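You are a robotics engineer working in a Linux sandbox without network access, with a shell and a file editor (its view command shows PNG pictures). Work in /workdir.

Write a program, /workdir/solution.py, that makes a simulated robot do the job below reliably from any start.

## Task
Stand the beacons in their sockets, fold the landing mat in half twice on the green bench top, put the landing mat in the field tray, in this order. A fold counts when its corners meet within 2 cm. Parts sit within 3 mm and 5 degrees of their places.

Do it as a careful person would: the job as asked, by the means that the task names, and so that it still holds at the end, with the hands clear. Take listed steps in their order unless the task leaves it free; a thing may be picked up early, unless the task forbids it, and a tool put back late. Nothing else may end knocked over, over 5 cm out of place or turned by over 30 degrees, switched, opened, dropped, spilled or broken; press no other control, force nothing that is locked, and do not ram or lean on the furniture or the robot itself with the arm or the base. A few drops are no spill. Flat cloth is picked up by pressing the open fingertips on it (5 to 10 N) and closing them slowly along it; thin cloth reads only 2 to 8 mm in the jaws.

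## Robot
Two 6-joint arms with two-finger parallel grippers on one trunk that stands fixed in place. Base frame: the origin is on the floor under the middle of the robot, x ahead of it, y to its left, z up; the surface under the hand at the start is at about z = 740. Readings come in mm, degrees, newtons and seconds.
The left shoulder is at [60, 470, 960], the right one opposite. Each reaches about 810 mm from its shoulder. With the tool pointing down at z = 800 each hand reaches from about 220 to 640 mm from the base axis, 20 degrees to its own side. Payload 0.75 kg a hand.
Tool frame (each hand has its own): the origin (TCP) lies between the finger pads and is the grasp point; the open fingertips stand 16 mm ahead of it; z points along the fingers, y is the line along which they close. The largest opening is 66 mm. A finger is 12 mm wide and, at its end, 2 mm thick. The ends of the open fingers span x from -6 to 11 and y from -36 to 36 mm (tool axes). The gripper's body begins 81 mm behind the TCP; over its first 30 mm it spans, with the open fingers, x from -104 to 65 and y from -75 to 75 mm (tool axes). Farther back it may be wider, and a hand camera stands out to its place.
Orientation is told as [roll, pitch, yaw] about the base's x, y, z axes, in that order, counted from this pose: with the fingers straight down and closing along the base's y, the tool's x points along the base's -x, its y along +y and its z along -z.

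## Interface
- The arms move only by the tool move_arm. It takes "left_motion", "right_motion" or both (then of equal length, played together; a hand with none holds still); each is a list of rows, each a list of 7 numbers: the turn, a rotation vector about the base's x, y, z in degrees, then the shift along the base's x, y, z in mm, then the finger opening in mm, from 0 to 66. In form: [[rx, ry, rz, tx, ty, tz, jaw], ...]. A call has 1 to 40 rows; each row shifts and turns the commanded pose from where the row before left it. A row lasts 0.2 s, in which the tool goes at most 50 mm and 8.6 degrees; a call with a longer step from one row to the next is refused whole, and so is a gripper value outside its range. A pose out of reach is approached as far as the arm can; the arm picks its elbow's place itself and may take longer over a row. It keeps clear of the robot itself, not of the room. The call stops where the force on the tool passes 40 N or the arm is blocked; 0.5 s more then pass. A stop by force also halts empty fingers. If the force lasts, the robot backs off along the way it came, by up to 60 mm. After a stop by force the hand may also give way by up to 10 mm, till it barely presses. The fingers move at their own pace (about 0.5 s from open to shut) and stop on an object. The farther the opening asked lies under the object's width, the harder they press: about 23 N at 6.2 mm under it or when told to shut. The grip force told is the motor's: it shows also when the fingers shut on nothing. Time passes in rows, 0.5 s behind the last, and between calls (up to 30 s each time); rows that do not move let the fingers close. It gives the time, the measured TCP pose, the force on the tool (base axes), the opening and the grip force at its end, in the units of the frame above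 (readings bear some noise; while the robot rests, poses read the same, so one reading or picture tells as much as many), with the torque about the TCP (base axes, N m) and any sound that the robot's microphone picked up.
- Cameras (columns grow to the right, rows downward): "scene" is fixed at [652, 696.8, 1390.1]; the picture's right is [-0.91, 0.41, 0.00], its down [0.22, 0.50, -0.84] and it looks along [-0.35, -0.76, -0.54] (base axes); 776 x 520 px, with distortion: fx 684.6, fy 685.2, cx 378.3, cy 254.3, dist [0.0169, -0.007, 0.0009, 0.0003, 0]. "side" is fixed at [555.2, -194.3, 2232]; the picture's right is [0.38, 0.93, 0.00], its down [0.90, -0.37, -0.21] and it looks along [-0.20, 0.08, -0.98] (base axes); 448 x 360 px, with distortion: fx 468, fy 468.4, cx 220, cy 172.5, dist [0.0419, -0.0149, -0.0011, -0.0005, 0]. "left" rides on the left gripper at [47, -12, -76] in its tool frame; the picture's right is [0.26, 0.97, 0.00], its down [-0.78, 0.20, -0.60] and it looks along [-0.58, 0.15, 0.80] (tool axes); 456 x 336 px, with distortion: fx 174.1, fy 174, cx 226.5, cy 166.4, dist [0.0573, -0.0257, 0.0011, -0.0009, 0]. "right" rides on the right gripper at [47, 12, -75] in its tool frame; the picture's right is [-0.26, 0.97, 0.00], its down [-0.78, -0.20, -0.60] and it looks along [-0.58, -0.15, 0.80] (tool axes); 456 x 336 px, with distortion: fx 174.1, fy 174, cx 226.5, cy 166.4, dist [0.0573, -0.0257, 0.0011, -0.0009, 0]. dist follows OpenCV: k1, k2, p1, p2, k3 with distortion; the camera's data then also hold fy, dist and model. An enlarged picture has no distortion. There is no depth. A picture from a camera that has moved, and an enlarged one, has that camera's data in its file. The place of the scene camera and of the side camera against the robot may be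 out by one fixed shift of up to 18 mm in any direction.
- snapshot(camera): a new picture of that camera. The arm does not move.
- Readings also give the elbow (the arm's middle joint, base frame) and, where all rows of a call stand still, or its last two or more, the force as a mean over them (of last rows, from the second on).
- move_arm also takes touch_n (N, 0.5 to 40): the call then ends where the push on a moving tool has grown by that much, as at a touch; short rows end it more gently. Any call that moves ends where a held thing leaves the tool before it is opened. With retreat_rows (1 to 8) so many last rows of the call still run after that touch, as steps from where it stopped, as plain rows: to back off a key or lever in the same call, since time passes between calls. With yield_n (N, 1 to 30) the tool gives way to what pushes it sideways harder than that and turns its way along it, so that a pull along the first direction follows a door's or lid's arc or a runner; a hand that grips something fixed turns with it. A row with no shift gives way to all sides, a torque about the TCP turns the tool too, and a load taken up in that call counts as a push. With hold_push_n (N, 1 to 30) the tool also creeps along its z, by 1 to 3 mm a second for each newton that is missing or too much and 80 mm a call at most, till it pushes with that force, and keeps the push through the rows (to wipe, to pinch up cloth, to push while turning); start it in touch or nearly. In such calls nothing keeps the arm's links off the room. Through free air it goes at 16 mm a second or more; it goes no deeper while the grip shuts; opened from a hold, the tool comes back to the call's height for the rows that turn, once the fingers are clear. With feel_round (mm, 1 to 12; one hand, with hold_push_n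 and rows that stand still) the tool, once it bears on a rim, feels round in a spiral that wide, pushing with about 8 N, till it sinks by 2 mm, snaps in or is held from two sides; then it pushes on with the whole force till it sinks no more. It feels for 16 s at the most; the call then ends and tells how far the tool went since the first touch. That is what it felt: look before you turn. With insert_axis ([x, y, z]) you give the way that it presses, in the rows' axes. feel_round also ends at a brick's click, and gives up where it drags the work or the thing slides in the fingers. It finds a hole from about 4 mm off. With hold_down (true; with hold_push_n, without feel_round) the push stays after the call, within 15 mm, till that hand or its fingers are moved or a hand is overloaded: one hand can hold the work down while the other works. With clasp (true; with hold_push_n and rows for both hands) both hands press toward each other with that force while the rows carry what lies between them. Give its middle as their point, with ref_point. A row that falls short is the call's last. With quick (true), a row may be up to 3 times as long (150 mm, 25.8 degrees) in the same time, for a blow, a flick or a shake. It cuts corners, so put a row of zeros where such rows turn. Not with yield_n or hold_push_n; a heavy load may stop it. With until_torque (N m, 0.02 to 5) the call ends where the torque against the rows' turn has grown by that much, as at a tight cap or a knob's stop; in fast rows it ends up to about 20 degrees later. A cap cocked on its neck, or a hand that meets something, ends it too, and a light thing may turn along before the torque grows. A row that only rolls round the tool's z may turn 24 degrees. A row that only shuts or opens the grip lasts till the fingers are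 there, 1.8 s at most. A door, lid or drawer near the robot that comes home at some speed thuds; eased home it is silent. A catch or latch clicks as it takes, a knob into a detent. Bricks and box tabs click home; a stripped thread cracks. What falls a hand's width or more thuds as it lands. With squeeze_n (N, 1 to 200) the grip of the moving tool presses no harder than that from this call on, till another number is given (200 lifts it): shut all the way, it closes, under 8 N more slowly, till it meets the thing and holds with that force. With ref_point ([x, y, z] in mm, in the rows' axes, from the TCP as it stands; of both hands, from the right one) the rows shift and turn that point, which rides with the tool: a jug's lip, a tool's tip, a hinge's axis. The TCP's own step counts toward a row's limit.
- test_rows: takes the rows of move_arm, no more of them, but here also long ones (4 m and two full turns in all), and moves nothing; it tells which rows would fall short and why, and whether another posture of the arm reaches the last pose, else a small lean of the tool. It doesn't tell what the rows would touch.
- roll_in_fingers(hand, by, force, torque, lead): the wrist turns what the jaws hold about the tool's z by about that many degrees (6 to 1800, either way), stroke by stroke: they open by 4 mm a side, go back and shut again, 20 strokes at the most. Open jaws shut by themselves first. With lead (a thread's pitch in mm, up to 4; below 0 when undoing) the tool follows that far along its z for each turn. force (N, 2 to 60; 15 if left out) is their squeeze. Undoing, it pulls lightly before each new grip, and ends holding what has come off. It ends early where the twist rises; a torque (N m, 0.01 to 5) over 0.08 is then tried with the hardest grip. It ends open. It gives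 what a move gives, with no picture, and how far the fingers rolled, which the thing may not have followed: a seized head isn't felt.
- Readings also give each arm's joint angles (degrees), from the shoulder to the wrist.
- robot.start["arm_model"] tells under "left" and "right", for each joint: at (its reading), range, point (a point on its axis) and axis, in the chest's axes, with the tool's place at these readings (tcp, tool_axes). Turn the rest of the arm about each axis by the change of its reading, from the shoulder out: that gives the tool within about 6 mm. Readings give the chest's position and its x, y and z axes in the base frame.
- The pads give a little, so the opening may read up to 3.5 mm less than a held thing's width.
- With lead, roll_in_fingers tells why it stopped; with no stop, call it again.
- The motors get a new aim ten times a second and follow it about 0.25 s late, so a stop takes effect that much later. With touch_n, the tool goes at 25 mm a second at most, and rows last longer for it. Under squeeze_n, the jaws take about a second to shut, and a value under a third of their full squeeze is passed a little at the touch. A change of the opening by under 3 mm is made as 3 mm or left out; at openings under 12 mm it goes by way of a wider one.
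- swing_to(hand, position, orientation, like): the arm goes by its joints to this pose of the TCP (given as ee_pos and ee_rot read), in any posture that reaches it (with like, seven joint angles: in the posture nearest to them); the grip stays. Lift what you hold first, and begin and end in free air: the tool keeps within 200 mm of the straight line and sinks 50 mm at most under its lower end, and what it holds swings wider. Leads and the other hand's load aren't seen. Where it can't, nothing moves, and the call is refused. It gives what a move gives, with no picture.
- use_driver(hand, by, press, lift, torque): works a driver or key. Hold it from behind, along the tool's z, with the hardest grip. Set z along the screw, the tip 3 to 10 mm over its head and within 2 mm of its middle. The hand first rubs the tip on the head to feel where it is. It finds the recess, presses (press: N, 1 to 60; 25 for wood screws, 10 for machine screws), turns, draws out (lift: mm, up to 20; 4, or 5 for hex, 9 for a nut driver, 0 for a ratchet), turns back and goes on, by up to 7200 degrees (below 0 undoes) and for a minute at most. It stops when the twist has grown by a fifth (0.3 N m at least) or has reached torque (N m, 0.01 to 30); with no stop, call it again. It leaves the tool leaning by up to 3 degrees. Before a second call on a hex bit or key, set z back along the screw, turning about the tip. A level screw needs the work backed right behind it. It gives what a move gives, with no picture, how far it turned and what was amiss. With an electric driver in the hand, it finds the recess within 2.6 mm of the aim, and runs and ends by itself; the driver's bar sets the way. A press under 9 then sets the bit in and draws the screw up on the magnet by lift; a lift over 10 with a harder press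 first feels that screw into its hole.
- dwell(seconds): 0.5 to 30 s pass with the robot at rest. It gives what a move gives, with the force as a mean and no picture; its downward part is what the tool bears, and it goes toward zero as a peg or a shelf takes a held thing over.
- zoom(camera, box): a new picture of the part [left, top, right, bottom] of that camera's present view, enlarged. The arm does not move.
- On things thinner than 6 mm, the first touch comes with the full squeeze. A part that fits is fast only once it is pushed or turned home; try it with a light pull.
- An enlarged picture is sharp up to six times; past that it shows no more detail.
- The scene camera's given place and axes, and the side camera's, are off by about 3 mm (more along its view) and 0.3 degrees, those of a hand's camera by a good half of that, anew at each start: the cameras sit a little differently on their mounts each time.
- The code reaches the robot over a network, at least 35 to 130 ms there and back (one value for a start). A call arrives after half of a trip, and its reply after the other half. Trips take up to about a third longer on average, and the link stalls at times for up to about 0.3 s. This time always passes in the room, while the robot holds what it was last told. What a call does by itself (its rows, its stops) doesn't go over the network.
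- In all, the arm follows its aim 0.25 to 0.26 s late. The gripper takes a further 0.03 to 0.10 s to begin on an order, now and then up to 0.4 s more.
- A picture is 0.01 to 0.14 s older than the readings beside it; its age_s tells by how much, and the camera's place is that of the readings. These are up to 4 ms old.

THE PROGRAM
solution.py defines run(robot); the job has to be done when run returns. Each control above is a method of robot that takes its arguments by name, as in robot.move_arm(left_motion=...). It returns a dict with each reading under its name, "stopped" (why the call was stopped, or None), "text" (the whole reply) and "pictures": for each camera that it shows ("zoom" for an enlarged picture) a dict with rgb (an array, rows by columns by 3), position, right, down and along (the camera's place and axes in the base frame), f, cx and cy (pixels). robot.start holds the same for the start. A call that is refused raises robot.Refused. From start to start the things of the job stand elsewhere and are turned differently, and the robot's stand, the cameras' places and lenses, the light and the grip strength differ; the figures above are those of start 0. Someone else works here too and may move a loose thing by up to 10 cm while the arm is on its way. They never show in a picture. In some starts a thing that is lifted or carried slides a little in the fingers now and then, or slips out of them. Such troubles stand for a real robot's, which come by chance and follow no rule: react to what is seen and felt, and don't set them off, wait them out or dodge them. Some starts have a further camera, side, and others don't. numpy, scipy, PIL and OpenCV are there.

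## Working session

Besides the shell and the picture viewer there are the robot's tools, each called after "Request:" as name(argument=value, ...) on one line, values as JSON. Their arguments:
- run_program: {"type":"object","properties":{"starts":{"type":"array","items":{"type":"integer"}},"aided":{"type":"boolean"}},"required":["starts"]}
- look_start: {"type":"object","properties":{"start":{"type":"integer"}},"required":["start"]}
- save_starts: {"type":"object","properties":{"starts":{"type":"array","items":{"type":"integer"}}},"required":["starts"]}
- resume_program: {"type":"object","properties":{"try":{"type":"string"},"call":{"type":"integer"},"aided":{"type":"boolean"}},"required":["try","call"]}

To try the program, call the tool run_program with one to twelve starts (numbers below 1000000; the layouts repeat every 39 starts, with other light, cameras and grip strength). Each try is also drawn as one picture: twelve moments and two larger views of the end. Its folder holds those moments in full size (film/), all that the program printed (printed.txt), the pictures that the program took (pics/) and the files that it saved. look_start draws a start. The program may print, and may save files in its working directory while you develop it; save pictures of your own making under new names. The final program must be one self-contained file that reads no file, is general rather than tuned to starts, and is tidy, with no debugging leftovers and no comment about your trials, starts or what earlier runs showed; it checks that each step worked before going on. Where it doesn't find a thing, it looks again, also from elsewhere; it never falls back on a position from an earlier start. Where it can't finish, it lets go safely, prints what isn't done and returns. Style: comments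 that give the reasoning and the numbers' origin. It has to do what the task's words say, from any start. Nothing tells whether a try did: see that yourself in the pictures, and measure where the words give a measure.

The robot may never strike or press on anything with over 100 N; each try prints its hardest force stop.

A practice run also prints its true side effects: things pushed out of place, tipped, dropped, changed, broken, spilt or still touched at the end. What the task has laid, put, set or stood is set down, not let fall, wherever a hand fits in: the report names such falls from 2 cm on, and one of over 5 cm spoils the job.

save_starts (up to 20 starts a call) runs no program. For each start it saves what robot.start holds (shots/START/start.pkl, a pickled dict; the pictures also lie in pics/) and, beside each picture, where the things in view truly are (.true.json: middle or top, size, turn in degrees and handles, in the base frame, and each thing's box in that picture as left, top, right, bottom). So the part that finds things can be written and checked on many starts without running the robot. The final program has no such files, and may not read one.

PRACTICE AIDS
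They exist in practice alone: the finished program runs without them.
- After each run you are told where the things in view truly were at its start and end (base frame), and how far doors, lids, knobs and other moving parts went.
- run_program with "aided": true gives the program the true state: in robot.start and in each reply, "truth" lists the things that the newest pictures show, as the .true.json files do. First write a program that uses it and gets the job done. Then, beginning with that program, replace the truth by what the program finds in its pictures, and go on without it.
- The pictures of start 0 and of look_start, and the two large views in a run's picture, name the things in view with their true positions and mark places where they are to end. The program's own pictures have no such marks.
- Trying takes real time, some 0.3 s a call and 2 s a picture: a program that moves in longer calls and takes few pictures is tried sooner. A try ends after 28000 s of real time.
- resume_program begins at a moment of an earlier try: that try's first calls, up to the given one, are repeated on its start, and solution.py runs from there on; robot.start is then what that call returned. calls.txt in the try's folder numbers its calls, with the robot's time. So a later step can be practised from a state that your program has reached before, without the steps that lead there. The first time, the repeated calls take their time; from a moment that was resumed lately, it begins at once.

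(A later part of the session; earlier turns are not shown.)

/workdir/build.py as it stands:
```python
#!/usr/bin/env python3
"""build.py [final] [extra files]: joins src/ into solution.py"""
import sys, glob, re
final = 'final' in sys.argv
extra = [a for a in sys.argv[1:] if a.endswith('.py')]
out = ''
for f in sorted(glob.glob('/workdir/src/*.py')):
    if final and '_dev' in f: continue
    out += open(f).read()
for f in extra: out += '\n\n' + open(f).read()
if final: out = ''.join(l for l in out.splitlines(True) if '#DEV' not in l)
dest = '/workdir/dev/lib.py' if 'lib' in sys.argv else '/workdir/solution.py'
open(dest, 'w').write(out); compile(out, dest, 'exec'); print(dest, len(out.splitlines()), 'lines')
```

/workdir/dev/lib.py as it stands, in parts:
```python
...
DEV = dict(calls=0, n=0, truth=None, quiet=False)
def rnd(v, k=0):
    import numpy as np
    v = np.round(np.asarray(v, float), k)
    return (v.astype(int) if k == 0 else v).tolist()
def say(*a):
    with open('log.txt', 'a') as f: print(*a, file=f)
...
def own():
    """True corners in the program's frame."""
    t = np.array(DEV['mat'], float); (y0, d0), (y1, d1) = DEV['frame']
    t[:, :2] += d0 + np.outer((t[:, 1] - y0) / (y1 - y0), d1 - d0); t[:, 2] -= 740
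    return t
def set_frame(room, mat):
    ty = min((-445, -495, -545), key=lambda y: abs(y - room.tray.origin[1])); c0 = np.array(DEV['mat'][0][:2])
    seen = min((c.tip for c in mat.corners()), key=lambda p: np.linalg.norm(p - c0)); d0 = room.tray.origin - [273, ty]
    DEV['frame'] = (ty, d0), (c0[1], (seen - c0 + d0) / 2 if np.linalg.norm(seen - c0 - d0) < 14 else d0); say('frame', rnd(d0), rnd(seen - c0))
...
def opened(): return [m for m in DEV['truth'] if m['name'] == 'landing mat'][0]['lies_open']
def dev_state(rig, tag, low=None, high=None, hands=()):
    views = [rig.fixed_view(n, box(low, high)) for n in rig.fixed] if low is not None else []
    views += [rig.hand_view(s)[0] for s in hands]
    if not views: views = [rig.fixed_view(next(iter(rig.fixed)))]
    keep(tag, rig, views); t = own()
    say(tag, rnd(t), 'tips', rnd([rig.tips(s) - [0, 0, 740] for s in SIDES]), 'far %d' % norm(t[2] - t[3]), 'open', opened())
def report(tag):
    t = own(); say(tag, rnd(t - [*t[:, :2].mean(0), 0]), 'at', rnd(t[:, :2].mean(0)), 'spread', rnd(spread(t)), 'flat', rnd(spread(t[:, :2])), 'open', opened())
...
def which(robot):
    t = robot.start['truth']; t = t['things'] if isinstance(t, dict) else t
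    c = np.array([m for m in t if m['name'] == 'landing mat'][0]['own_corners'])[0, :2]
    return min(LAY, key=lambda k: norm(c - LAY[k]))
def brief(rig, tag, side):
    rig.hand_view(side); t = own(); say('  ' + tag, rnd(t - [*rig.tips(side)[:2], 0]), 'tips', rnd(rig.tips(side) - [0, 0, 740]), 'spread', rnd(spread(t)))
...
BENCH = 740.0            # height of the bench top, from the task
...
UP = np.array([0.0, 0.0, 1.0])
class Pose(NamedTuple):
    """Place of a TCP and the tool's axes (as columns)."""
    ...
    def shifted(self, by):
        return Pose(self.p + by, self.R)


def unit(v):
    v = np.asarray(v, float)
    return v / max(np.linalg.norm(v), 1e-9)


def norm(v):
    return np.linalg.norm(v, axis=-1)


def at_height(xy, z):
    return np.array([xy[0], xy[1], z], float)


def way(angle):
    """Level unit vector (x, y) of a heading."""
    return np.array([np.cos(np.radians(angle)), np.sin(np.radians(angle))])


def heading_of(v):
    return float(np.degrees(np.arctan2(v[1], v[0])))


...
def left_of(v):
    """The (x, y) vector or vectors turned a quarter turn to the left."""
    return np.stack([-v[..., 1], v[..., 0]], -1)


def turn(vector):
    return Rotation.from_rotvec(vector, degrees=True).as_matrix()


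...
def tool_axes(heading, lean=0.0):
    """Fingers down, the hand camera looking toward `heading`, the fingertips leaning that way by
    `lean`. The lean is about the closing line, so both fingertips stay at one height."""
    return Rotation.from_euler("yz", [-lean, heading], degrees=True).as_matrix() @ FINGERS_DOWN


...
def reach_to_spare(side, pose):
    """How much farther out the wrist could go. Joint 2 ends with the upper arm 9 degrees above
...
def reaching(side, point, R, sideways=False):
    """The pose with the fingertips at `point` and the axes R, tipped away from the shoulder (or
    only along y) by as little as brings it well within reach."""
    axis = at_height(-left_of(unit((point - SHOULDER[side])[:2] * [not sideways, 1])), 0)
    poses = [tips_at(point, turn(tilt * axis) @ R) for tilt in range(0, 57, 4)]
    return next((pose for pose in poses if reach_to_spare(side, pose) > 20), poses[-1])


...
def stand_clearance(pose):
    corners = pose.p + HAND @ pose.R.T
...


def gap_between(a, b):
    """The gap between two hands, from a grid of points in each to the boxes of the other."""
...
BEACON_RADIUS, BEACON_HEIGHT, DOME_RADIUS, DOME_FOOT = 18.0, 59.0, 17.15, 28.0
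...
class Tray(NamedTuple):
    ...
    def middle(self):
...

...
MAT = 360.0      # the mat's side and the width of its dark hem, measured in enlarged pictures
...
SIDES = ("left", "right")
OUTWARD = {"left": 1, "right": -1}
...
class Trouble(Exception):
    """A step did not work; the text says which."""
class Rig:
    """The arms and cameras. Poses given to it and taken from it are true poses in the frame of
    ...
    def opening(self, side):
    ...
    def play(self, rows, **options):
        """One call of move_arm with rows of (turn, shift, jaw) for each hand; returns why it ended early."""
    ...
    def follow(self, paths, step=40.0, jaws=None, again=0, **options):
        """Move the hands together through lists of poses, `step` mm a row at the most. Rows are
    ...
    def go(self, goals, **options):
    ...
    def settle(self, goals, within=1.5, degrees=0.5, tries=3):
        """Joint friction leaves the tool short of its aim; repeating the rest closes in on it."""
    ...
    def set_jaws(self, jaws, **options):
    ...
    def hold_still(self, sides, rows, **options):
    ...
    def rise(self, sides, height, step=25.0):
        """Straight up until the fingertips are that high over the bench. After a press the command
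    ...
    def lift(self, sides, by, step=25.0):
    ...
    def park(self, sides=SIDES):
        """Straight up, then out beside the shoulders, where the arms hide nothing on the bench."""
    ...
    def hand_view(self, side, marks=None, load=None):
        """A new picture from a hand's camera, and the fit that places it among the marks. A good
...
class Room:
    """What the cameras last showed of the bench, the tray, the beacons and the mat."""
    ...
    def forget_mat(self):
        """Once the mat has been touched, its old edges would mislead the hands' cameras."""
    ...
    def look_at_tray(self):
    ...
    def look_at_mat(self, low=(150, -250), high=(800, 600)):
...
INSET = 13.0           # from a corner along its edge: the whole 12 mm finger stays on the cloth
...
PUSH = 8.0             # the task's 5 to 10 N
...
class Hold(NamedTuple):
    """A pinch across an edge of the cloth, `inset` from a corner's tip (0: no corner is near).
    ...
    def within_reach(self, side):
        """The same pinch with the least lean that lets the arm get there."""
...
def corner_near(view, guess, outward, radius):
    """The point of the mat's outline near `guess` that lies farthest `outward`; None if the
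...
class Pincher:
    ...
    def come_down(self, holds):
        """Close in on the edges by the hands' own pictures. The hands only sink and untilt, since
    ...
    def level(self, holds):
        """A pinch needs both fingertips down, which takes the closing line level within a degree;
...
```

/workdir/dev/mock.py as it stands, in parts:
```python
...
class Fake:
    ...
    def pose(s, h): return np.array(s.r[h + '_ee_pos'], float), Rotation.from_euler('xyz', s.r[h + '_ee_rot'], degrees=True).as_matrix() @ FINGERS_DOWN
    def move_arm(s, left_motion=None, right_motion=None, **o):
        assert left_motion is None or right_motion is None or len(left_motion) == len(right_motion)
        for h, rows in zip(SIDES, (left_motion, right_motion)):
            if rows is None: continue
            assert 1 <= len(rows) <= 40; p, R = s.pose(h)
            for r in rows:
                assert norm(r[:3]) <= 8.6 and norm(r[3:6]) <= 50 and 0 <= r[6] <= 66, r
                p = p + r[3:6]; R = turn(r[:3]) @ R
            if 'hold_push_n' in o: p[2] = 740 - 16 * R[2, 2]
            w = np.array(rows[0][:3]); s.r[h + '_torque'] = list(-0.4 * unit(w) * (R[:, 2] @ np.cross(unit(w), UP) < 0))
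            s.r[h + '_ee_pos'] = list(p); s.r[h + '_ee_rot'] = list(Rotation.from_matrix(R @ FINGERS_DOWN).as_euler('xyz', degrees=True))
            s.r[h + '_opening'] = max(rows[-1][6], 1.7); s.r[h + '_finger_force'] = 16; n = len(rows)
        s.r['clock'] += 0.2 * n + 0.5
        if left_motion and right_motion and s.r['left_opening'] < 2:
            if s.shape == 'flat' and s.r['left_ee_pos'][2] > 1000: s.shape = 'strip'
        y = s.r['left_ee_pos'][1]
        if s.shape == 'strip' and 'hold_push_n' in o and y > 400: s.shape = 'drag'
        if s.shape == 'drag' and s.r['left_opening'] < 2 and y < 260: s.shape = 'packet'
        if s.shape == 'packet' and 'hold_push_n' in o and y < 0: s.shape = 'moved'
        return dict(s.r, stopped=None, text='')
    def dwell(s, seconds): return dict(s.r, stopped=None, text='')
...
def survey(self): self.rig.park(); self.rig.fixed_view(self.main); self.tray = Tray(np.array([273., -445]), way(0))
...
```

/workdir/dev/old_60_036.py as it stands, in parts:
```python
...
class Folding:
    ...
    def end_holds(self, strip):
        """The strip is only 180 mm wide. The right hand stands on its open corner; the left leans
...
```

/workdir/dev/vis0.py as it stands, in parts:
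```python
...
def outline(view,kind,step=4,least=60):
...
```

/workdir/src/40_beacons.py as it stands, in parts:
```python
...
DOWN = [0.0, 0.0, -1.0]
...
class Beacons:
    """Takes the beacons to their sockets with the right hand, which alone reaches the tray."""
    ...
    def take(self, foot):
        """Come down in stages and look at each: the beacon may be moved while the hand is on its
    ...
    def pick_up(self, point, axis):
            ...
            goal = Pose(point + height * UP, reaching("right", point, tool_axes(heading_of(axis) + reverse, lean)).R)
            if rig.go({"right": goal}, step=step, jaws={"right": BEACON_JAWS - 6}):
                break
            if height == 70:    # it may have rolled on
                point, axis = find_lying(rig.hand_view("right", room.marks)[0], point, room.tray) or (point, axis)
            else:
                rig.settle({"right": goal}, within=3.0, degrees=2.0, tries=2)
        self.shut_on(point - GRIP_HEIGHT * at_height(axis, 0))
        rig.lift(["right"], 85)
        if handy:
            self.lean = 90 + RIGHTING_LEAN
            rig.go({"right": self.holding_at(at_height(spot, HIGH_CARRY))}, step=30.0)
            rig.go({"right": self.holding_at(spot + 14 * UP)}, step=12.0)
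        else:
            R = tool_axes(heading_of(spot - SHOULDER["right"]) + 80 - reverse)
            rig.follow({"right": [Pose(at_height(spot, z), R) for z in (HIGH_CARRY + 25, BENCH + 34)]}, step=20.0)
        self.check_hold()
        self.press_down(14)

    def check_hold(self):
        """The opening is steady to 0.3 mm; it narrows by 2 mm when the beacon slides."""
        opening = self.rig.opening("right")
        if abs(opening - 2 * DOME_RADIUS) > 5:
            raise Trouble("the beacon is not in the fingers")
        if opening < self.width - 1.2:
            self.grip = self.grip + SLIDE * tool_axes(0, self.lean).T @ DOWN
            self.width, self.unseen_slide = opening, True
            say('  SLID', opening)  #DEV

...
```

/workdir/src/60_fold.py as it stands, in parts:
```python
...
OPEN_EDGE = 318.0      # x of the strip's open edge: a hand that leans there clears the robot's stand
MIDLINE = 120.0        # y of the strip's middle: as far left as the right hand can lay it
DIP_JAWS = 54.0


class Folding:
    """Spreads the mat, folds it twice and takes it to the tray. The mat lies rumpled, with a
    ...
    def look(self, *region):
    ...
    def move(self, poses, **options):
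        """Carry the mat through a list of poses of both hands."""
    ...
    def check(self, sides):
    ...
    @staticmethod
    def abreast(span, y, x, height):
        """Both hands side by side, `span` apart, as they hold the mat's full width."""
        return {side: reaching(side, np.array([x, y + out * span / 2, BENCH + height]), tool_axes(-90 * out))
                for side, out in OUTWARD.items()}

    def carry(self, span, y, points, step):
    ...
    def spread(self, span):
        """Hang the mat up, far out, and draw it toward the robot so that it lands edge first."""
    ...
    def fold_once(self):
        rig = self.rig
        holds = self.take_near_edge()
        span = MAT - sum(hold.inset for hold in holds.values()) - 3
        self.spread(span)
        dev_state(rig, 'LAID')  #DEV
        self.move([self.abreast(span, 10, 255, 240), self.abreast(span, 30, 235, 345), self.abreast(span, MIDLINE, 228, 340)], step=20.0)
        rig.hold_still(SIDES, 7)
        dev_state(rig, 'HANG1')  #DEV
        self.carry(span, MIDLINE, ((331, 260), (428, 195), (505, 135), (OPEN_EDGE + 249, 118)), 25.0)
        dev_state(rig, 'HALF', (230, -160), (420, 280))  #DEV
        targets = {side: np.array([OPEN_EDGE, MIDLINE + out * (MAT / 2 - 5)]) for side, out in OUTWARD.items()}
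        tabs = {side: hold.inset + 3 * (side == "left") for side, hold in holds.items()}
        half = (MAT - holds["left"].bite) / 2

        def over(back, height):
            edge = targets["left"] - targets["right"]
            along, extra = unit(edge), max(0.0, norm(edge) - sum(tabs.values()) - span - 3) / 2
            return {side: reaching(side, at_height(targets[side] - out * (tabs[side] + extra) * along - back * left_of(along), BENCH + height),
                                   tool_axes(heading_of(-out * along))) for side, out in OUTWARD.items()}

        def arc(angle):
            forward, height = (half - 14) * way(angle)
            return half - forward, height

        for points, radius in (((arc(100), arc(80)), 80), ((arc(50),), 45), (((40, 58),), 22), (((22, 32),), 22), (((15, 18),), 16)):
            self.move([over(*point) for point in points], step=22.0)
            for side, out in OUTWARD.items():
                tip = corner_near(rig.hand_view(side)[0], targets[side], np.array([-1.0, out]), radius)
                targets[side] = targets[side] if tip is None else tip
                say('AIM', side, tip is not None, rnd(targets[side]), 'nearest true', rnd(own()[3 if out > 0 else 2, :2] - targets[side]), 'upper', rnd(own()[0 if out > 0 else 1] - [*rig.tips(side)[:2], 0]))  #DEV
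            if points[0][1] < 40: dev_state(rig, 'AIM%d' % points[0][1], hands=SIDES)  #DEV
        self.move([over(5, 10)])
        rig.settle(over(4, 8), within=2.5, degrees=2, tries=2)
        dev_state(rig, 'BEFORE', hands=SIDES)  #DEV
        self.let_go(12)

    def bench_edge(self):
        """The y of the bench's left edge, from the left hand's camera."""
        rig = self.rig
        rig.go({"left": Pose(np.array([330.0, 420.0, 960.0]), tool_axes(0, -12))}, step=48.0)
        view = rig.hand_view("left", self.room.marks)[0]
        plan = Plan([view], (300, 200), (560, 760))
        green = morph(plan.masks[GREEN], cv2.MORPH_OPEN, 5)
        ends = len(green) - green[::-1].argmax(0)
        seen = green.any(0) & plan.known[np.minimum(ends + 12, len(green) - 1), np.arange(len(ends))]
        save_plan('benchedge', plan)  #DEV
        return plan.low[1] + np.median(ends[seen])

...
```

```bash
cd /workdir && python3 - <<'EOF'
import re
s = open('src/60_fold.py').read()
head = s[:s.index('    def bench_edge(self):')]
head = head.replace("MIDLINE = 120.0        # y of the strip's middle: as far left as the right hand can lay it\nDIP_JAWS = 54.0\n",
 "MIDLINE = -60.0        # y of the strip's middle: both hands reach its left end\nDRAWN = 172.0          # y to which the right hand can draw that end\nEND_JAWS = 56.0\nMEET = 13.0\n")
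head = head.replace("""        self.move([self.abreast(span, 10, 255, 240), self.abreast(span, 30, 235, 345), self.abreast(span, MIDLINE, 228, 340)], step=20.0)
        rig.hold_still(SIDES, 7)
        dev_state(rig, 'HANG1')  #DEV
        self.carry(span, MIDLINE, ((331, 260), (428, 195), (505, 135), (OPEN_EDGE + 249, 118)), 25.0)
        dev_state(rig, 'HALF', (230, -160), (420, 280))  #DEV
""", """        self.move([self.abreast(span, 10, 255, 240), self.abreast(span, 0, 235, 345), self.abreast(span, MIDLINE, 228, 340, DEV['raise'])], step=20.0)
        rig.hold_still(SIDES, 7)
        dev_state(rig, 'HANG1')  #DEV
        self.carry(span, MIDLINE, ((331, 260, DEV['raise']), (428, 195, DEV['raise'] / 2), (505, 135), (OPEN_EDGE + 249, 118)), 25.0)
        dev_state(rig, 'HALF', (230, -280), (420, 150))  #DEV
""")
head = head.replace("""    def abreast(span, y, x, height):
        \"\"\"Both hands side by side, `span` apart, as they hold the mat's full width.\"\"\"
        return {side: reaching(side, np.array([x, y + out * span / 2, BENCH + height]), tool_axes(-90 * out))""",
"""    def abreast(span, y, x, height, slant=0.0):
        \"\"\"Both hands side by side, `span` apart, as they hold the mat's full width.\"\"\"
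        return {side: reaching(side, np.array([x, y + out * span / 2, BENCH + height + out * slant / 2]), tool_axes(-90 * out))""")
head = head.replace("        dev_state(rig, 'LAID')  #DEV\n", "")
head = head.replace("""hold.inset + 3 * (side == "left")""", """hold.inset - 2 * (side == "left")""")
head = head.replace("((arc(100), arc(80)), 80)", "((arc(100), arc(80)), 115)")
head = head.replace("            if points[0][1] < 40: dev_state(rig, 'AIM%d' % points[0][1], hands=SIDES)  #DEV\n", "")
tail = '''    def end_holds(self, pair, crease, lengthwise):
        """The strip is only 155 mm wide, so the hands stand back to back on its end and lean apart,
        by as little as leaves room between them."""
        across = left_of(lengthwise)

        def holds(left, right):
            return {"left": Hold(crease, across, lengthwise, -INSET, left, END_JAWS, outside=3.0),
                    "right": Hold(pair, -across, lengthwise, -DEV['inset2'], right, END_JAWS, outside=3.0)}

        def margin(holds):
            poses = {side: hold.pose() for side, hold in holds.items()}
            return min(gap_between(*poses.values()) - 8, stand_clearance(poses["right"]),
                       *(reach_to_spare(*item) for item in poses.items()), 16)

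        leans = sorted(itertools.product(range(12, -17, -4), range(-6, -35, -4)), key=lambda pair: norm(np.array(pair)))
        holds = max((holds(*pair) for pair in leans), key=margin)
        say('F2 holds', rnd([h.edge for h in holds.values()]), [h.lean for h in holds.values()], 'gap', rnd(gap_between(holds["left"].pose(), holds["right"].pose())), 'spare', rnd([reach_to_spare(s, holds[s].pose()) for s in SIDES]), 'stand', rnd(stand_clearance(holds['right'].pose())))  #DEV
        return holds

    def fold_again(self, strip):
        """The left hand cannot reach the strip's right end, so the strip is first drawn to the left.
        Returns where the lower corners lie, and the ways out over the end and over the open side."""
        rig = self.rig
        corners = sorted((c.tip for c in strip.corners()), key=lambda p: -p[1])
        (pair, crease), (target, other) = (sorted(end, key=lambda p: p[0]) for end in (corners[:2], corners[2:]))
        lengthwise = unit(target + other - pair - crease)
        holds = self.end_holds(pair, crease, lengthwise)
        halfway = Pose(np.array([340.0, -220.0, 960.0]), tool_axes(90))      # the wrist can only turn this way round
        rig.go({"right": halfway}, step=48.0)
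        rig.go({side: hold.pose(130).shifted([0, 90 * OUTWARD[side], 0]) for side, hold in holds.items()}, step=48.0)
        DEV['down'] = True  #DEV
        holds = self.pincher.take(holds)
        DEV['down'] = False  #DEV
        hold, grip = holds["right"], rig.tips("right")[:2]
        offsets = {"left": 0.985 * (rig.tips("left")[:2] - grip), "right": 0.0}

        def both(point, height, roll=0.0):
            return {side: reaching(side, at_height(point + offsets[side], BENCH + height), turn([roll * (side == "right"), 0, 0])
                                   @ tool_axes(heading_of(holds[side].along), holds[side].lean), sideways=True) for side in SIDES}

        drawn = grip + (DRAWN - grip[1]) / lengthwise[1] * lengthwise
        self.move([both((grip + drawn) / 2, 60), both(drawn, 120)], step=20.0)
        dev_state(rig, 'DRAWN')  #DEV
        target = target + ((drawn - target) @ lengthwise + 220) * lengthwise
        half = (MAT - 8 - hold.bite) / 2

        def over(back, height, roll=0.0):
            return both(target + (hold.inset + 3) * hold.along - back * lengthwise, height, roll)

        def arc(angle):
            forward, height = (half - 14) * way(angle)
            return half - forward, height

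        for points, radius in (((arc(100), arc(80)), 100), ((arc(50),), 45), (((30, 58, DEV['roll']),), 22)):
            self.move([over(*point) for point in points], step=22.0)
            tip = corner_near(rig.hand_view("right")[0], target, lengthwise + hold.along, radius)
            target = target if tip is None else tip
            say('AIM2', tip is not None, rnd(target), 'true', rnd(own()[[1, 2], :2] - target))  #DEV
        self.move([over(DEV['flop'] + 6, 32, DEV['roll']), over(DEV['flop'], 17, DEV['roll'])], step=18.0)
        rig.settle(over(DEV['flop'], 12, DEV['roll']), within=2.5, degrees=2, tries=2)
        self.check(SIDES)
        dev_state(rig, 'BEFORE2', hands=['right']); say('  rel B', rnd(own() - [*target, 0]), 'tips', rnd(rig.tips('right') - [*target, 740]))  #DEV
        rig.set_jaws(dict.fromkeys(SIDES, 14))
        rig.go({side: rig.pose(side).shifted(-45 * rig.pose(side).R[:, 2]) for side in SIDES}, step=15.0)
        rig.rise(SIDES, 100, 20.0)
        rig.follow({"left": [rig.pose("left").shifted([0, y, 40]) for y in (90, 200)],
                    "right": [rig.pose("right").shifted([0, -90, 40]), halfway]}, step=48.0)
        return target, np.array([lengthwise, hold.along])

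    def squeeze(self, tip, inward, by, floor=BENCH):
        """With the outer finger on a corner that stands out, close the fingers by `by`. The inner
        finger takes the packet along; returns how far."""
        rig, jaws = self.rig, float(np.clip(by + 12, 46, 64))
        hold = Hold(tip + (jaws / 2 + 3) * inward, -left_of(inward), inward, 0.0, jaws=jaws, floor=floor, on_edge=False).within_reach("right")
        self.pincher.level(self.pincher.come_down({"right": hold}))
        before = rig.tips("right")[:2] + jaws / 2 * inward
        brief(rig, 'DOWN %s %.0f outer %s' % (rnd(inward, 2), jaws, rnd(-jaws / 2 * inward)), 'right')  #DEV
        rest = max(jaws - by, 12.0) if DEV['partial'] else 0.0
        rig.play({"right": [(np.zeros(3), np.zeros(3), jaw) for jaw in (*np.arange(jaws - 4, max(rest, 10) + 2, -4), rest, rest, rest)]},
                 hold_push_n=PUSH, insert_axis=DOWN)
        brief(rig, 'SHUT %.1f' % rig.opening('right'), 'right')  #DEV
        moved = rig.tips("right")[:2] + rig.opening("right") / 2 * inward - before
        if not DEV['partial']:
            rig.rise(["right"], floor - BENCH + 9, 10.0)
            rig.set_jaws({"right": 12})
        rig.rise(["right"], 70, 20.0)
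        self.room.forget_mat()
        return moved

    def gather(self, inmost, outs):
        """Let go, the upper corners uncurl and come to lie beyond the lower ones. Squeeze those
        that stand out back to the inmost corner. Returns the packet and the tip of its corners."""
        for count in range(4):
            packet = self.look(inmost - [110, 130], inmost + [240, 260])
            near = (packet.outline[norm(packet.outline - inmost) < 80] - inmost) @ outs.T
            tips = np.array([near[(near @ way(angle)).argmax()] for angle in (18, 45, 72)])
            shift = np.clip(tips.min(0), -30, 0)
            tip = max(tips, key=lambda p: norm(p - shift))
            dev_state(self.rig, 'G%d' % count, inmost - [70, 80], inmost + [180, 190]); report('G%d=' % count)  #DEV
            say('  uv true', rnd(np.c_[(own()[:, :2] - inmost) @ outs.T, own()[:, 2]]), 'tips', rnd(tips), 'shift', rnd(shift))  #DEV
            if spread(own()) > 95: raise Trouble('fold 2')  #DEV
            if count == DEV['most'] or (count and norm(tip - shift) < MEET):
                break
            inward = -unit(tip - shift + 2) @ outs
            moved = self.squeeze(inmost + tip @ outs, inward, max(1.2 * norm(tip - shift), 22))
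            inmost = inmost + shift @ outs + moved
        return packet, inmost + tips[1] @ outs

    # ---- into the tray

    def stow(self, packet, tip, outs):
        """The layers slide on each other, so the packet is taken by its four corners and trailed."""
        rig, room = self.rig, self.room
        room.look_at_tray()
        inward = -unit(DEV['grip'] @ outs)
        if DEV['grip'][1] == 0:
            near = (packet.outline[norm(packet.outline - tip) < 40] - tip) @ outs.T
            tip = tip + np.array([near[:, 0].max(), -14]) @ outs
        hold = Hold(tip, -left_of(inward), inward, 0.0, jaws=DEV['sjaws'], outside=2.0).within_reach("right")
        DEV['down'] = True  #DEV
        self.pincher.take({"right": hold})
        dev_state(rig, 'TAKEN', hands=['right']); report('S0=')  #DEV
        tray, grip = room.tray, rig.tips("right")[:2]
        axes = np.array([tray.ahead, left_of(tray.ahead)])
        start, end = axes @ (grip - tray.middle), -94.0
        trailer, poses = grip + 140 * unit(packet.middle - tip), []
        heading = heading_of(hold.along) - heading_of(trailer - grip)
        lefts = np.linspace(start[1], end, 30)[1:]
        for left in lefts:
            point = tray.middle + np.array([np.interp(left, (200, start[1]), (5, start[0])), left]) @ axes
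            trailer = point + 140 * unit(trailer - point)
            height = np.interp(left, (end, 0, 150, 260), (24, DEV['high'], DEV['high'], 24))
            poses.append({"right": reaching("right", at_height(point, BENCH + height), tool_axes(heading + heading_of(trailer - point)))})
        k = int((lefts > 190).sum())
        self.move(poses[:k], step=20.0)
        dev_state(rig, 'RIM', (280, tray.middle[1] + 120), (570, tray.middle[1] + 420)); report('S1=')  #DEV
        self.move(poses[k:], step=20.0)
        rig.settle({"right": poses[-1]["right"].shifted(-10 * UP)}, within=3, degrees=2)
        dev_state(rig, 'THERE'); report('S2=')  #DEV
        rig.set_jaws({"right": 12})
        rig.rise(["right"], 90, 20.0)
'''
open('src/60_fold.py', 'w').write(head + tail)
b = open('src/40_beacons.py').read()
b = b.replace("if abs(opening - 2 * DOME_RADIUS) > 5:", "if not -5 < opening - 2 * DOME_RADIUS < 2.5:      # wider, the tray's wall is caught too")
b = b.replace("""        rig.lift(["right"], 85)
        if handy:""", """        rig.lift(["right"], 85)
        self.check_hold()
        if handy:""")
open('src/40_beacons.py', 'w').write(b)
EOF
cat > dev/e29.py <<'EOF'
STARTS = [1, 17, 3, 6, 7, 20, 11, 14, 16, 19, 24, 33]
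def run(robot):
    try: job(robot)
    except Trouble as t: say('GAVE UP', t); print('GAVE UP', t)
def job(robot):
    n = STARTS.index(which(robot)); DEV['quiet'] = True
    DEV['raise'] = (20, 0)[n // 3 % 2]; DEV['inset2'] = (14.0, 14.0, 32.0)[n % 3]; DEV['roll'], DEV['flop'] = ((0, 2), (36, 4))[n % 2]
    DEV['partial'] = n // 2 % 2 == 0; DEV['most'] = 2; DEV['grip'] = np.array(((1, 1), (1, 0))[n // 6]); DEV['sjaws'] = 56.0; DEV['high'] = (58, 130)[(n + n // 2) % 2]
    say('VAR', *('%s=%s' % (k, DEV[k]) for k in ('raise', 'inset2', 'roll', 'partial', 'grip', 'high')))
    rig = Rig(robot); room = Room(rig); room.survey(); set_frame(room, room.look_at_mat())
    Beacons(rig, room).run(); say('BEACONS done', rig.readings['clock'])
    f = Folding(rig, room)
    f.fold_once()
    strip = f.look((200, -310), (580, 200)); t = own(); dev_state(rig, 'F1', (270, -270), (510, 130))
    say('FOLD1 err', rnd(t[0] - t[3]), rnd(t[1] - t[2]), 'open', opened())
    target, outs = f.fold_again(strip)
    packet, tip = f.gather(target, outs)
    f.stow(packet, tip, outs); c = room.tray.middle
    rig.park(); dev_state(rig, 'IN', c - 140, c + 140); report('IN=')
EOF
python3 - <<'EOF'
s = open('/workdir/dev/mock.py').read()
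import re
s = re.sub(r"SH = dict\(.*\n", "SH = dict(flat=[(301, 219), (331, -110), (660, -80), (630, 250)], strip=[(318, 92), (318, -243), (473, -243), (473, 92)], drag=[(318, 172), (318, -45), (473, -45), (473, 172)], packet=[(318, 100), (318, -65), (473, -65), (473, 100)])\n", s)
s = s.replace("""        if s.shape == 'strip' and 'hold_push_n' in o and y > 400: s.shape = 'drag'
        if s.shape == 'drag' and s.r['left_opening'] < 2 and y < 260: s.shape = 'packet'
        if s.shape == 'packet' and 'hold_push_n' in o and y < 0: s.shape = 'moved'
""", """        if s.shape == 'strip' and s.r['right_opening'] < 2 and s.r['right_ee_pos'][1] > 140: s.shape = 'drag'
        if s.shape == 'drag' and s.r['right_opening'] > 5: s.shape = 'packet'
""")
open('/workdir/dev/mock.py', 'w').write(s)
EOF
./build.py dev/e29.py && time python3 dev/mock.py 11 && grep -vE "^  (fit|TRUE|corner|edge|TEXT)" /tmp/mock/log.txt | sed -n '/FOLD1/,$p' | cut -c1-200
```

```text
/workdir/solution.py 1734 lines
FOLD1 err [0, 0, 0] [0, 0, 0] open 0.5
F2 holds [[460, 90], [351, 90]] [-4, -26] gap 24 spare [26, 11] stand 12
 60 t=57 r [340.0,-220.0,960.0] [-0.2,0.0,90.0] F[0,0,0] o12.0 g16   
 61 t=60 l [461.1,156.0,885.9] [-3.5,4.0,-0.2] F[0,1,0] o12.0 g16 | r [344.0,-24.1,884.4] [3.9,26.1,-178.3] F[0,0,0] o12.0 g16   
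 62 t=61 l [461.1,66.5,835.9] [-5.5,4.0,-0.4] F[0,1,0] o56.0 g16 | r [344.0,66.4,834.3] [6.1,25.9,-177.3] F[0,0,0] o56.0 g16 squeeze_n  
 65 t=62 l [461.1,66.5,800.9] [-5.5,4.0,-0.4] F[0,1,0] o56.0 g16 | r [345.0,67.4,799.3] [6.1,25.9,-177.3] F[0,0,0] o56.0 g16   
 68 t=63 l [461.1,67.4,783.9] [-5.0,4.0,-0.3] F[0,1,0] o56.0 g16 | r [345.0,67.3,782.3] [5.6,25.9,-177.6] F[0,0,0] o56.0 g16   
 69 t=63 l [461.1,67.3,775.9] [-4.5,4.0,-0.3] F[0,1,0] o56.0 g16 | r [345.0,67.1,774.3] [5.0,25.9,-177.8] F[0,0,0] o56.0 g16   
 70 t=64 l [461.1,67.1,770.9] [-4.0,4.0,-0.3] F[0,1,0] o56.0 g16 | r [345.0,67.0,769.3] [4.4,25.9,-178.1] F[0,0,0] o56.0 g16   
 71 t=65 l [461.1,67.0,767.9] [-3.5,4.0,-0.2] F[0,1,0] o56.0 g16 | r [345.0,66.9,766.4] [3.9,25.9,-178.3] F[0,0,0] o56.0 g16   
 72 t=68 l [461.1,67.0,755.7] [-3.5,4.0,-0.2] F[0,1,0] o56.0 g16 | r [345.0,66.9,754.7] [3.9,25.9,-178.3] F[0,0,0] o56.0 g16 hold_push_n hold_down  
 73 t=69 l [461.1,67.0,755.8] [-2.8,4.0,-0.2] F[0,1,0] o56.0 g16 | r [345.0,66.9,754.7] [3.1,26.0,-178.6] F[0,0,0] o56.0 g16 hold_push_n hold_down  
 74 t=70 l [461.1,67.0,755.8] [-2.1,4.0,-0.1] F[0,1,0] o56.0 g16 | r [345.0,66.9,754.7] [2.3,26.0,-179.0] F[0,0,0] o56.0 g16 hold_push_n hold_down  
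 75 t=71 l [461.1,67.0,755.8] [-1.4,4.0,-0.1] F[0,1,0] o56.0 g16 | r [345.0,66.9,754.7] [1.6,26.0,-179.3] F[0,0,0] o56.0 g16 hold_push_n hold_down  
 76 t=72 l [461.1,67.0,755.8] [-0.7,4.0,-0.0] F[0,1,0] o56.0 g16 | r [345.0,66.9,754.7] [0.8,26.0,-179.6] F[0,0,0] o56.0 g16 hold_push_n hold_down  
 77 t=73 l [461.1,67.0,755.8] [-0.0,4.0,0.0] F[0,1,0] o56.0 g16 | r [345.0,66.9,754.7] [0.0,26.0,-180.0] F[0,0,0] o56.0 g16 hold_push_n hold_down  
 78 t=74 l [461.1,67.0,755.8] [0.7,4.0,0.1] F[0,1,0] o56.0 g16 | r [345.0,66.9,754.7] [-0.8,26.0,179.7] F[0,0,0] o56.0 g16 hold_push_n hold_down  
  LEVEL left z -0.2 off -1.2 [(2.8, 0), (2.1, 0), (1.4, 0), (0.7, 0), (0.0, 0), (-0.7, -40)]
  LEVEL right z 0.3 off -1.1 [(2.5, 0), (1.9, 0), (1.3, 0), (0.6, 0), (-0.0, 0), (-0.6, -40)]
  DOWN [[-34, 24, 0], [-34, -310, 0], [-34, -310, 0], [-34, 24, 0]] tips [352, 67, 0] spread 334
 80 t=76 l [461.1,67.0,756.0] [0.7,4.0,0.1] F[0,1,0] o1.7 g16 | r [345.0,66.9,754.4] [-0.8,26.0,179.7] F[0,0,0] o1.7 g16 hold_push_n  
  SHUT 1.7 [[-34, 24, 0], [-34, -310, 0], [-34, -310, 0], [-34, 24, 0]] tips [352, 67, 0] spread 334
 82 t=77 l [461.1,67.0,776.0] [0.7,4.0,0.1] F[0,1,0] o1.7 g16 | r [345.0,66.9,774.4] [-0.8,26.0,179.7] F[0,0,0] o1.7 g16   
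PINCH [('left', 1.7, 16, -13, [460, 67, 760]), ('right', 1.7, 16, -32, [352, 67, 760])]
 83 t=79 l [459.5,172.1,876.0] [0.0,4.0,-0.0] F[0,1,0] o1.7 g16 | r [345.0,164.4,872.2] [-34.8,21.9,165.6] F[0,0,0] o1.7 g16   
DRAWN [[318, 171, 0], [318, -46, 0], [318, -46, 0], [318, 171, 0]] tips [[458, 172, 120], [352, 172, 120]] far 216 open 0.5
 85 t=81 l [455.5,78.1,889.4] [-0.0,4.0,0.0] F[0,1,0] o1.7 g16 | r [341.0,77.0,887.8] [-4.4,25.9,178.0] F[0,0,0] o1.7 g16   
AIM2 True [319, -43] true [[-1, -3], [-1, -3]]
 87 t=82 l [455.5,22.8,859.4] [-12.0,3.9,-0.9] F[0,1,0] o1.7 g16 | r [341.0,19.4,858.2] [0.0,26.0,180.0] F[0,0,0] o1.7 g16   
AIM2 False [319, -43] true [[-1, -3], [-1, -3]]
 89 t=84 l [455.5,-7.4,813.0] [-20.0,3.8,-1.4] F[0,1,0] o1.7 g16 | r [341.0,-21.5,809.6] [-39.0,20.8,164.1] F[0,0,0] o1.7 g16   
AIM2 False [319, -43] true [[-1, -3], [-1, -3]]
 91 t=85 l [455.5,-30.4,770.5] [-32.1,3.4,-2.1] F[0,1,0] o1.7 g16 | r [341.0,-47.5,768.6] [-39.0,20.8,164.0] F[0,0,0] o1.7 g16   
 92 t=86 l [455.5,-30.4,765.5] [-32.1,3.4,-2.1] F[0,1,0] o1.7 g16 | r [341.0,-47.5,763.6] [-39.0,20.8,164.0] F[0,0,0] o1.7 g16   
BEFORE2 [[318, 171, 0], [318, -46, 0], [318, -46, 0], [318, 171, 0]] tips [[454, -39, 12], [348, -39, 12]] far 216 open 0.5
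  rel B [[-1, 214, 0], [-1, -3, 0], [-1, -3, 0], [-1, 214, 0]] tips [29, 4, 12]
 94 t=86 l [455.5,-30.4,765.5] [-32.1,3.4,-2.1] F[0,1,0] o14.0 g16 | r [341.0,-47.5,763.6] [-39.0,20.8,164.0] F[0,0,0] o14.0 g16   
 95 t=88 l [458.6,-6.6,803.6] [-32.1,3.4,-2.1] F[0,1,0] o14.0 g16 | r [321.3,-71.2,796.4] [-39.0,20.8,164.0] F[0,0,0] o14.0 g16   
 96 t=89 l [458.6,-6.6,853.5] [-32.1,3.4,-2.1] F[0,1,0] o14.0 g16 | r [321.3,-71.2,851.6] [-39.0,20.8,164.0] F[0,0,0] o14.0 g16   
 97 t=92 l [458.6,193.4,893.5] [-32.1,3.4,-2.1] F[0,1,0] o14.0 g16 | r [340.0,-220.0,960.0] [-0.0,-0.2,90.0] F[0,0,0] o14.0 g16   
 98 t=96 l [235.0,625.0,1050.0] [-0.0,0.0,0.1] F[0,1,0] o14.0 g16 | r [235.0,-625.0,1050.0] [0.2,-0.1,-0.0] F[0,0,0] o14.0 g16   
mat [[473, -63], [473, 98], [319, 98], [319, -63]] area 0.20 True
G0 [[318, -66, 0], [318, -66, 0], [318, -66, 0], [318, -66, 0]] tips [[235, 625, 294], [235, -625, 294]] far 0 open 0.5
G0= [[0, 0, 0], [0, 0, 0], [0, 0, 0], [0, 0, 0]] at [318, -66] spread 0 flat 0 open 0.5
  uv true [[23, 1, 0], [23, 1, 0], [23, 1, 0], [23, 1, 0]] tips [[22, -2], [20, 0], [20, 0]] shift [0, -2]
 103 t=100 r [323.0,-40.6,835.9] [5.5,0.0,-4.7] F[0,0,0] o46.0 g16 squeeze_n  
 105 t=100 r [323.0,-40.6,800.9] [5.5,-0.0,-4.8] F[0,0,0] o46.0 g16   
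 107 t=101 r [323.0,-40.5,783.9] [5.0,0.0,-4.8] F[0,0,0] o46.0 g16   
 108 t=102 r [323.1,-40.3,776.0] [4.5,0.0,-4.8] F[0,0,0] o46.0 g16   
 109 t=102 r [323.1,-40.2,771.0] [4.0,0.0,-4.8] F[0,0,0] o46.0 g16   
 110 t=103 r [323.1,-40.1,768.0] [3.5,0.0,-4.8] F[0,0,0] o46.0 g16   
 111 t=106 r [323.1,-40.1,756.2] [3.5,0.0,-4.8] F[0,0,0] o46.0 g16 hold_push_n hold_down  
 112 t=107 r [323.1,-40.1,756.2] [2.8,0.0,-4.8] F[0,0,0] o46.0 g16 hold_push_n hold_down  
 113 t=108 r [323.1,-40.1,756.2] [2.1,0.0,-4.8] F[0,0,0] o46.0 g16 hold_push_n hold_down  
 114 t=109 r [323.1,-40.1,756.2] [1.4,0.0,-4.8] F[0,0,0] o46.0 g16 hold_push_n hold_down  
 115 t=111 r [323.1,-40.1,756.2] [0.7,0.0,-4.8] F[0,0,0] o46.0 g16 hold_push_n hold_down  
 116 t=112 r [323.1,-40.1,756.2] [0.0,0.0,-4.8] F[0,0,0] o46.0 g16 hold_push_n hold_down  
  LEVEL right z 0.2 off -1.0 [(2.8, 0), (2.1, 0), (1.4, 0), (0.7, 0), (0.0, -40)]
  DOWN [0.08, 1.0] 46 outer [-2, -23] [[-5, -26, 0], [-5, -26, 0], [-5, -26, 0], [-5, -26, 0]] tips [323, -40, 0] spread 0
 118 t=114 r [323.1,-40.1,756.0] [0.0,0.0,-4.8] F[0,0,0] o1.7 g16 hold_push_n  
  SHUT 1.7 [[-5, -26, 0], [-5, -26, 0], [-5, -26, 0], [-5, -26, 0]] tips [323, -40, 0] spread 0
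 120 t=115 r [323.1,-40.1,765.0] [0.0,0.0,-4.8] F[0,0,0] o1.7 g16   
 121 t=116 r [323.1,-40.1,765.0] [0.0,0.0,-4.8] F[0,0,0] o12.0 g16   
 122 t=117 r [323.1,-40.1,826.0] [0.0,0.0,-4.8] F[0,0,0] o12.0 g16   
 123 t=121 r [235.0,-625.0,1050.0] [-0.0,-0.0,-0.0] F[0,0,0] o12.0 g16   
mat [[473, -63], [473, 98], [319, 98], [319, -64]] area 0.20 True
G1 [[318, -66, 0], [318, -66, 0], [318, -66, 0], [318, -66, 0]] tips [[235, 625, 294], [235, -625, 294]] far 0 open 0.5
G1= [[0, 0, 0], [0, 0, 0], [0, 0, 0], [0, 0, 0]] at [318, -66] spread 0 flat 0 open 0.5
  uv true [[0, 1, 0], [0, 1, 0], [0, 1, 0], [0, 1, 0]] tips [[0, -1], [0, -1], [-1, 0]] shift [-1, -1]
 128 t=124 r [334.0,-40.5,835.9] [5.5,-0.0,0.0] F[0,0,0] o56.0 g16 squeeze_n  
 130 t=125 r [334.0,-39.5,800.9] [5.5,0.0,-0.0] F[0,0,0] o56.0 g16   
 132 t=125 r [334.0,-40.4,783.9] [5.0,0.0,-0.0] F[0,0,0] o56.0 g16   
 133 t=126 r [334.0,-40.3,776.0] [4.5,0.0,-0.0] F[0,0,0] o56.0 g16   
 134 t=127 r [334.0,-40.1,771.0] [4.0,0.0,-0.0] F[0,0,0] o56.0 g16   
 135 t=128 r [334.0,-40.0,768.0] [3.5,0.0,-0.0] F[0,0,0] o56.0 g16   
 136 t=131 r [334.0,-40.0,756.2] [3.5,0.0,-0.0] F[0,0,0] o56.0 g16 hold_push_n hold_down  
 137 t=132 r [334.0,-40.0,756.2] [2.8,0.0,-0.0] F[0,0,0] o56.0 g16 hold_push_n hold_down  
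 138 t=133 r [334.0,-40.0,756.2] [2.1,0.0,-0.0] F[0,0,0] o56.0 g16 hold_push_n hold_down  
 139 t=134 r [334.0,-40.0,756.2] [1.4,0.0,-0.0] F[0,0,0] o56.0 g16 hold_push_n hold_down  
 140 t=135 r [334.0,-40.0,756.3] [0.7,0.0,-0.0] F[0,0,0] o56.0 g16 hold_push_n hold_down  
 141 t=136 r [334.0,-40.0,756.3] [0.0,0.0,-0.0] F[0,0,0] o56.0 g16 hold_push_n hold_down  
  LEVEL right z 0.3 off -1.0 [(2.8, 0), (2.1, 0), (1.4, 0), (0.7, 0), (0.0, -40)]
  DOWN [[-16, -26, 0], [-16, -26, 0], [-16, -26, 0], [-16, -26, 0]] tips [334, -40, 0] spread 0
 143 t=138 r [334.0,-40.0,756.0] [0.0,0.0,-0.0] F[0,0,0] o1.7 g16 hold_push_n  
  SHUT 1.7 [[-16, -26, 0], [-16, -26, 0], [-16, -26, 0], [-16, -26, 0]] tips [334, -40, 0] spread 0
 145 t=139 r [334.0,-40.0,776.0] [0.0,0.0,-0.0] F[0,0,0] o1.7 g16   
PINCH [('right', 1.7, 16, 0, [334, -40, 760])]
TAKEN [[318, -66, 0], [318, -66, 0], [318, -66, 0], [318, -66, 0]] tips [[235, 625, 294], [334, -40, 20]] far 0 open 0.5
S0= [[0, 0, 0], [0, 0, 0], [0, 0, 0], [0, 0, 0]] at [318, -66] spread 0 flat 0 open 0.5
 147 t=142 r [431.0,-246.5,799.0] [-0.1,-0.1,47.4] F[0,0,0] o1.7 g16   
RIM [[318, -66, 0], [318, -66, 0], [318, -66, 0], [318, -66, 0]] tips [[235, 625, 294], [431, -246, 43]] far 0 open 0.5
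S1= [[0, 0, 0], [0, 0, 0], [0, 0, 0], [0, 0, 0]] at [318, -66] spread 0 flat 0 open 0.5
 150 t=146 r [431.0,-539.0,780.0] [0.0,0.0,38.5] F[0,0,0] o1.7 g16   
 151 t=147 r [431.0,-539.0,770.0] [-0.0,0.0,38.5] F[0,0,0] o1.7 g16   
THERE [[318, -66, 0], [318, -66, 0], [318, -66, 0], [318, -66, 0]] tips [[235, 625, 294], [431, -539, 14]] far 0 open 0.5
S2= [[0, 0, 0], [0, 0, 0], [0, 0, 0], [0, 0, 0]] at [318, -66] spread 0 flat 0 open 0.5
 153 t=147 r [431.0,-539.0,770.0] [-0.0,0.0,38.5] F[0,0,0] o12.0 g16   
 154 t=149 r [431.0,-539.0,846.0] [-0.0,0.0,38.5] F[0,0,0] o12.0 g16   
 155 t=151 r [235.0,-625.0,1050.0] [0.1,0.1,0.0] F[0,0,0] o12.0 g16   
IN [[318, -66, 0], [318, -66, 0], [318, -66, 0], [318, -66, 0]] tips [[235, 625, 294], [235, -625, 294]] far 0 open 0.5
IN= [[0, 0, 0], [0, 0, 0], [0, 0, 0], [0, 0, 0]] at [318, -66] spread 0 flat 0 open 0.5
real	0m4.910s
user	0m8.442s
sys	0m0.253s
```

```bash
cd /workdir && python3 - <<'EOF'
s = open('src/60_fold.py').read()
s = s.replace("""        for points, radius in (((arc(100), arc(80)), 100), ((arc(50),), 45), (((30, 58, DEV['roll']),), 22)):
            self.move([over(*point) for point in points], step=22.0)
            tip = corner_near(rig.hand_view("right")[0], target, lengthwise + hold.along, radius)
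            target = target if tip is None else tip
""", """        radius = 100
        for point in (arc(105), arc(80), arc(50)):
            self.move([over(*point)], step=22.0)
            tip = corner_near(rig.hand_view("right")[0], target, lengthwise + hold.along, radius)
            target, radius = (target, radius) if tip is None else (tip, 30)
""")
s = s.replace("self.move([over(DEV['flop'] + 6, 32, DEV['roll'])", "self.move([over(30, 58, DEV['roll']), over(DEV['flop'] + 6, 32, DEV['roll'])")
open('src/60_fold.py', 'w').write(s)
EOF
./build.py dev/e29.py && python3 dev/mock.py 0 && grep -E "AIM2|GAVE|IN=" /tmp/mock/log.txt; cp src/60_fold.py dev/old_60_041.py
```

```text
/workdir/solution.py 1735 lines
AIM2 False [319, -48] true [[-1, 2], [-1, 2]]
AIM2 True [319, -43] true [[-1, -3], [-1, -3]]
AIM2 True [319, -44] true [[-1, -2], [-1, -2]]
IN= [[0, 0, 0], [0, 0, 0], [0, 0, 0], [0, 0, 0]] at [318, -66] spread 0 flat 0 open 0.5
```

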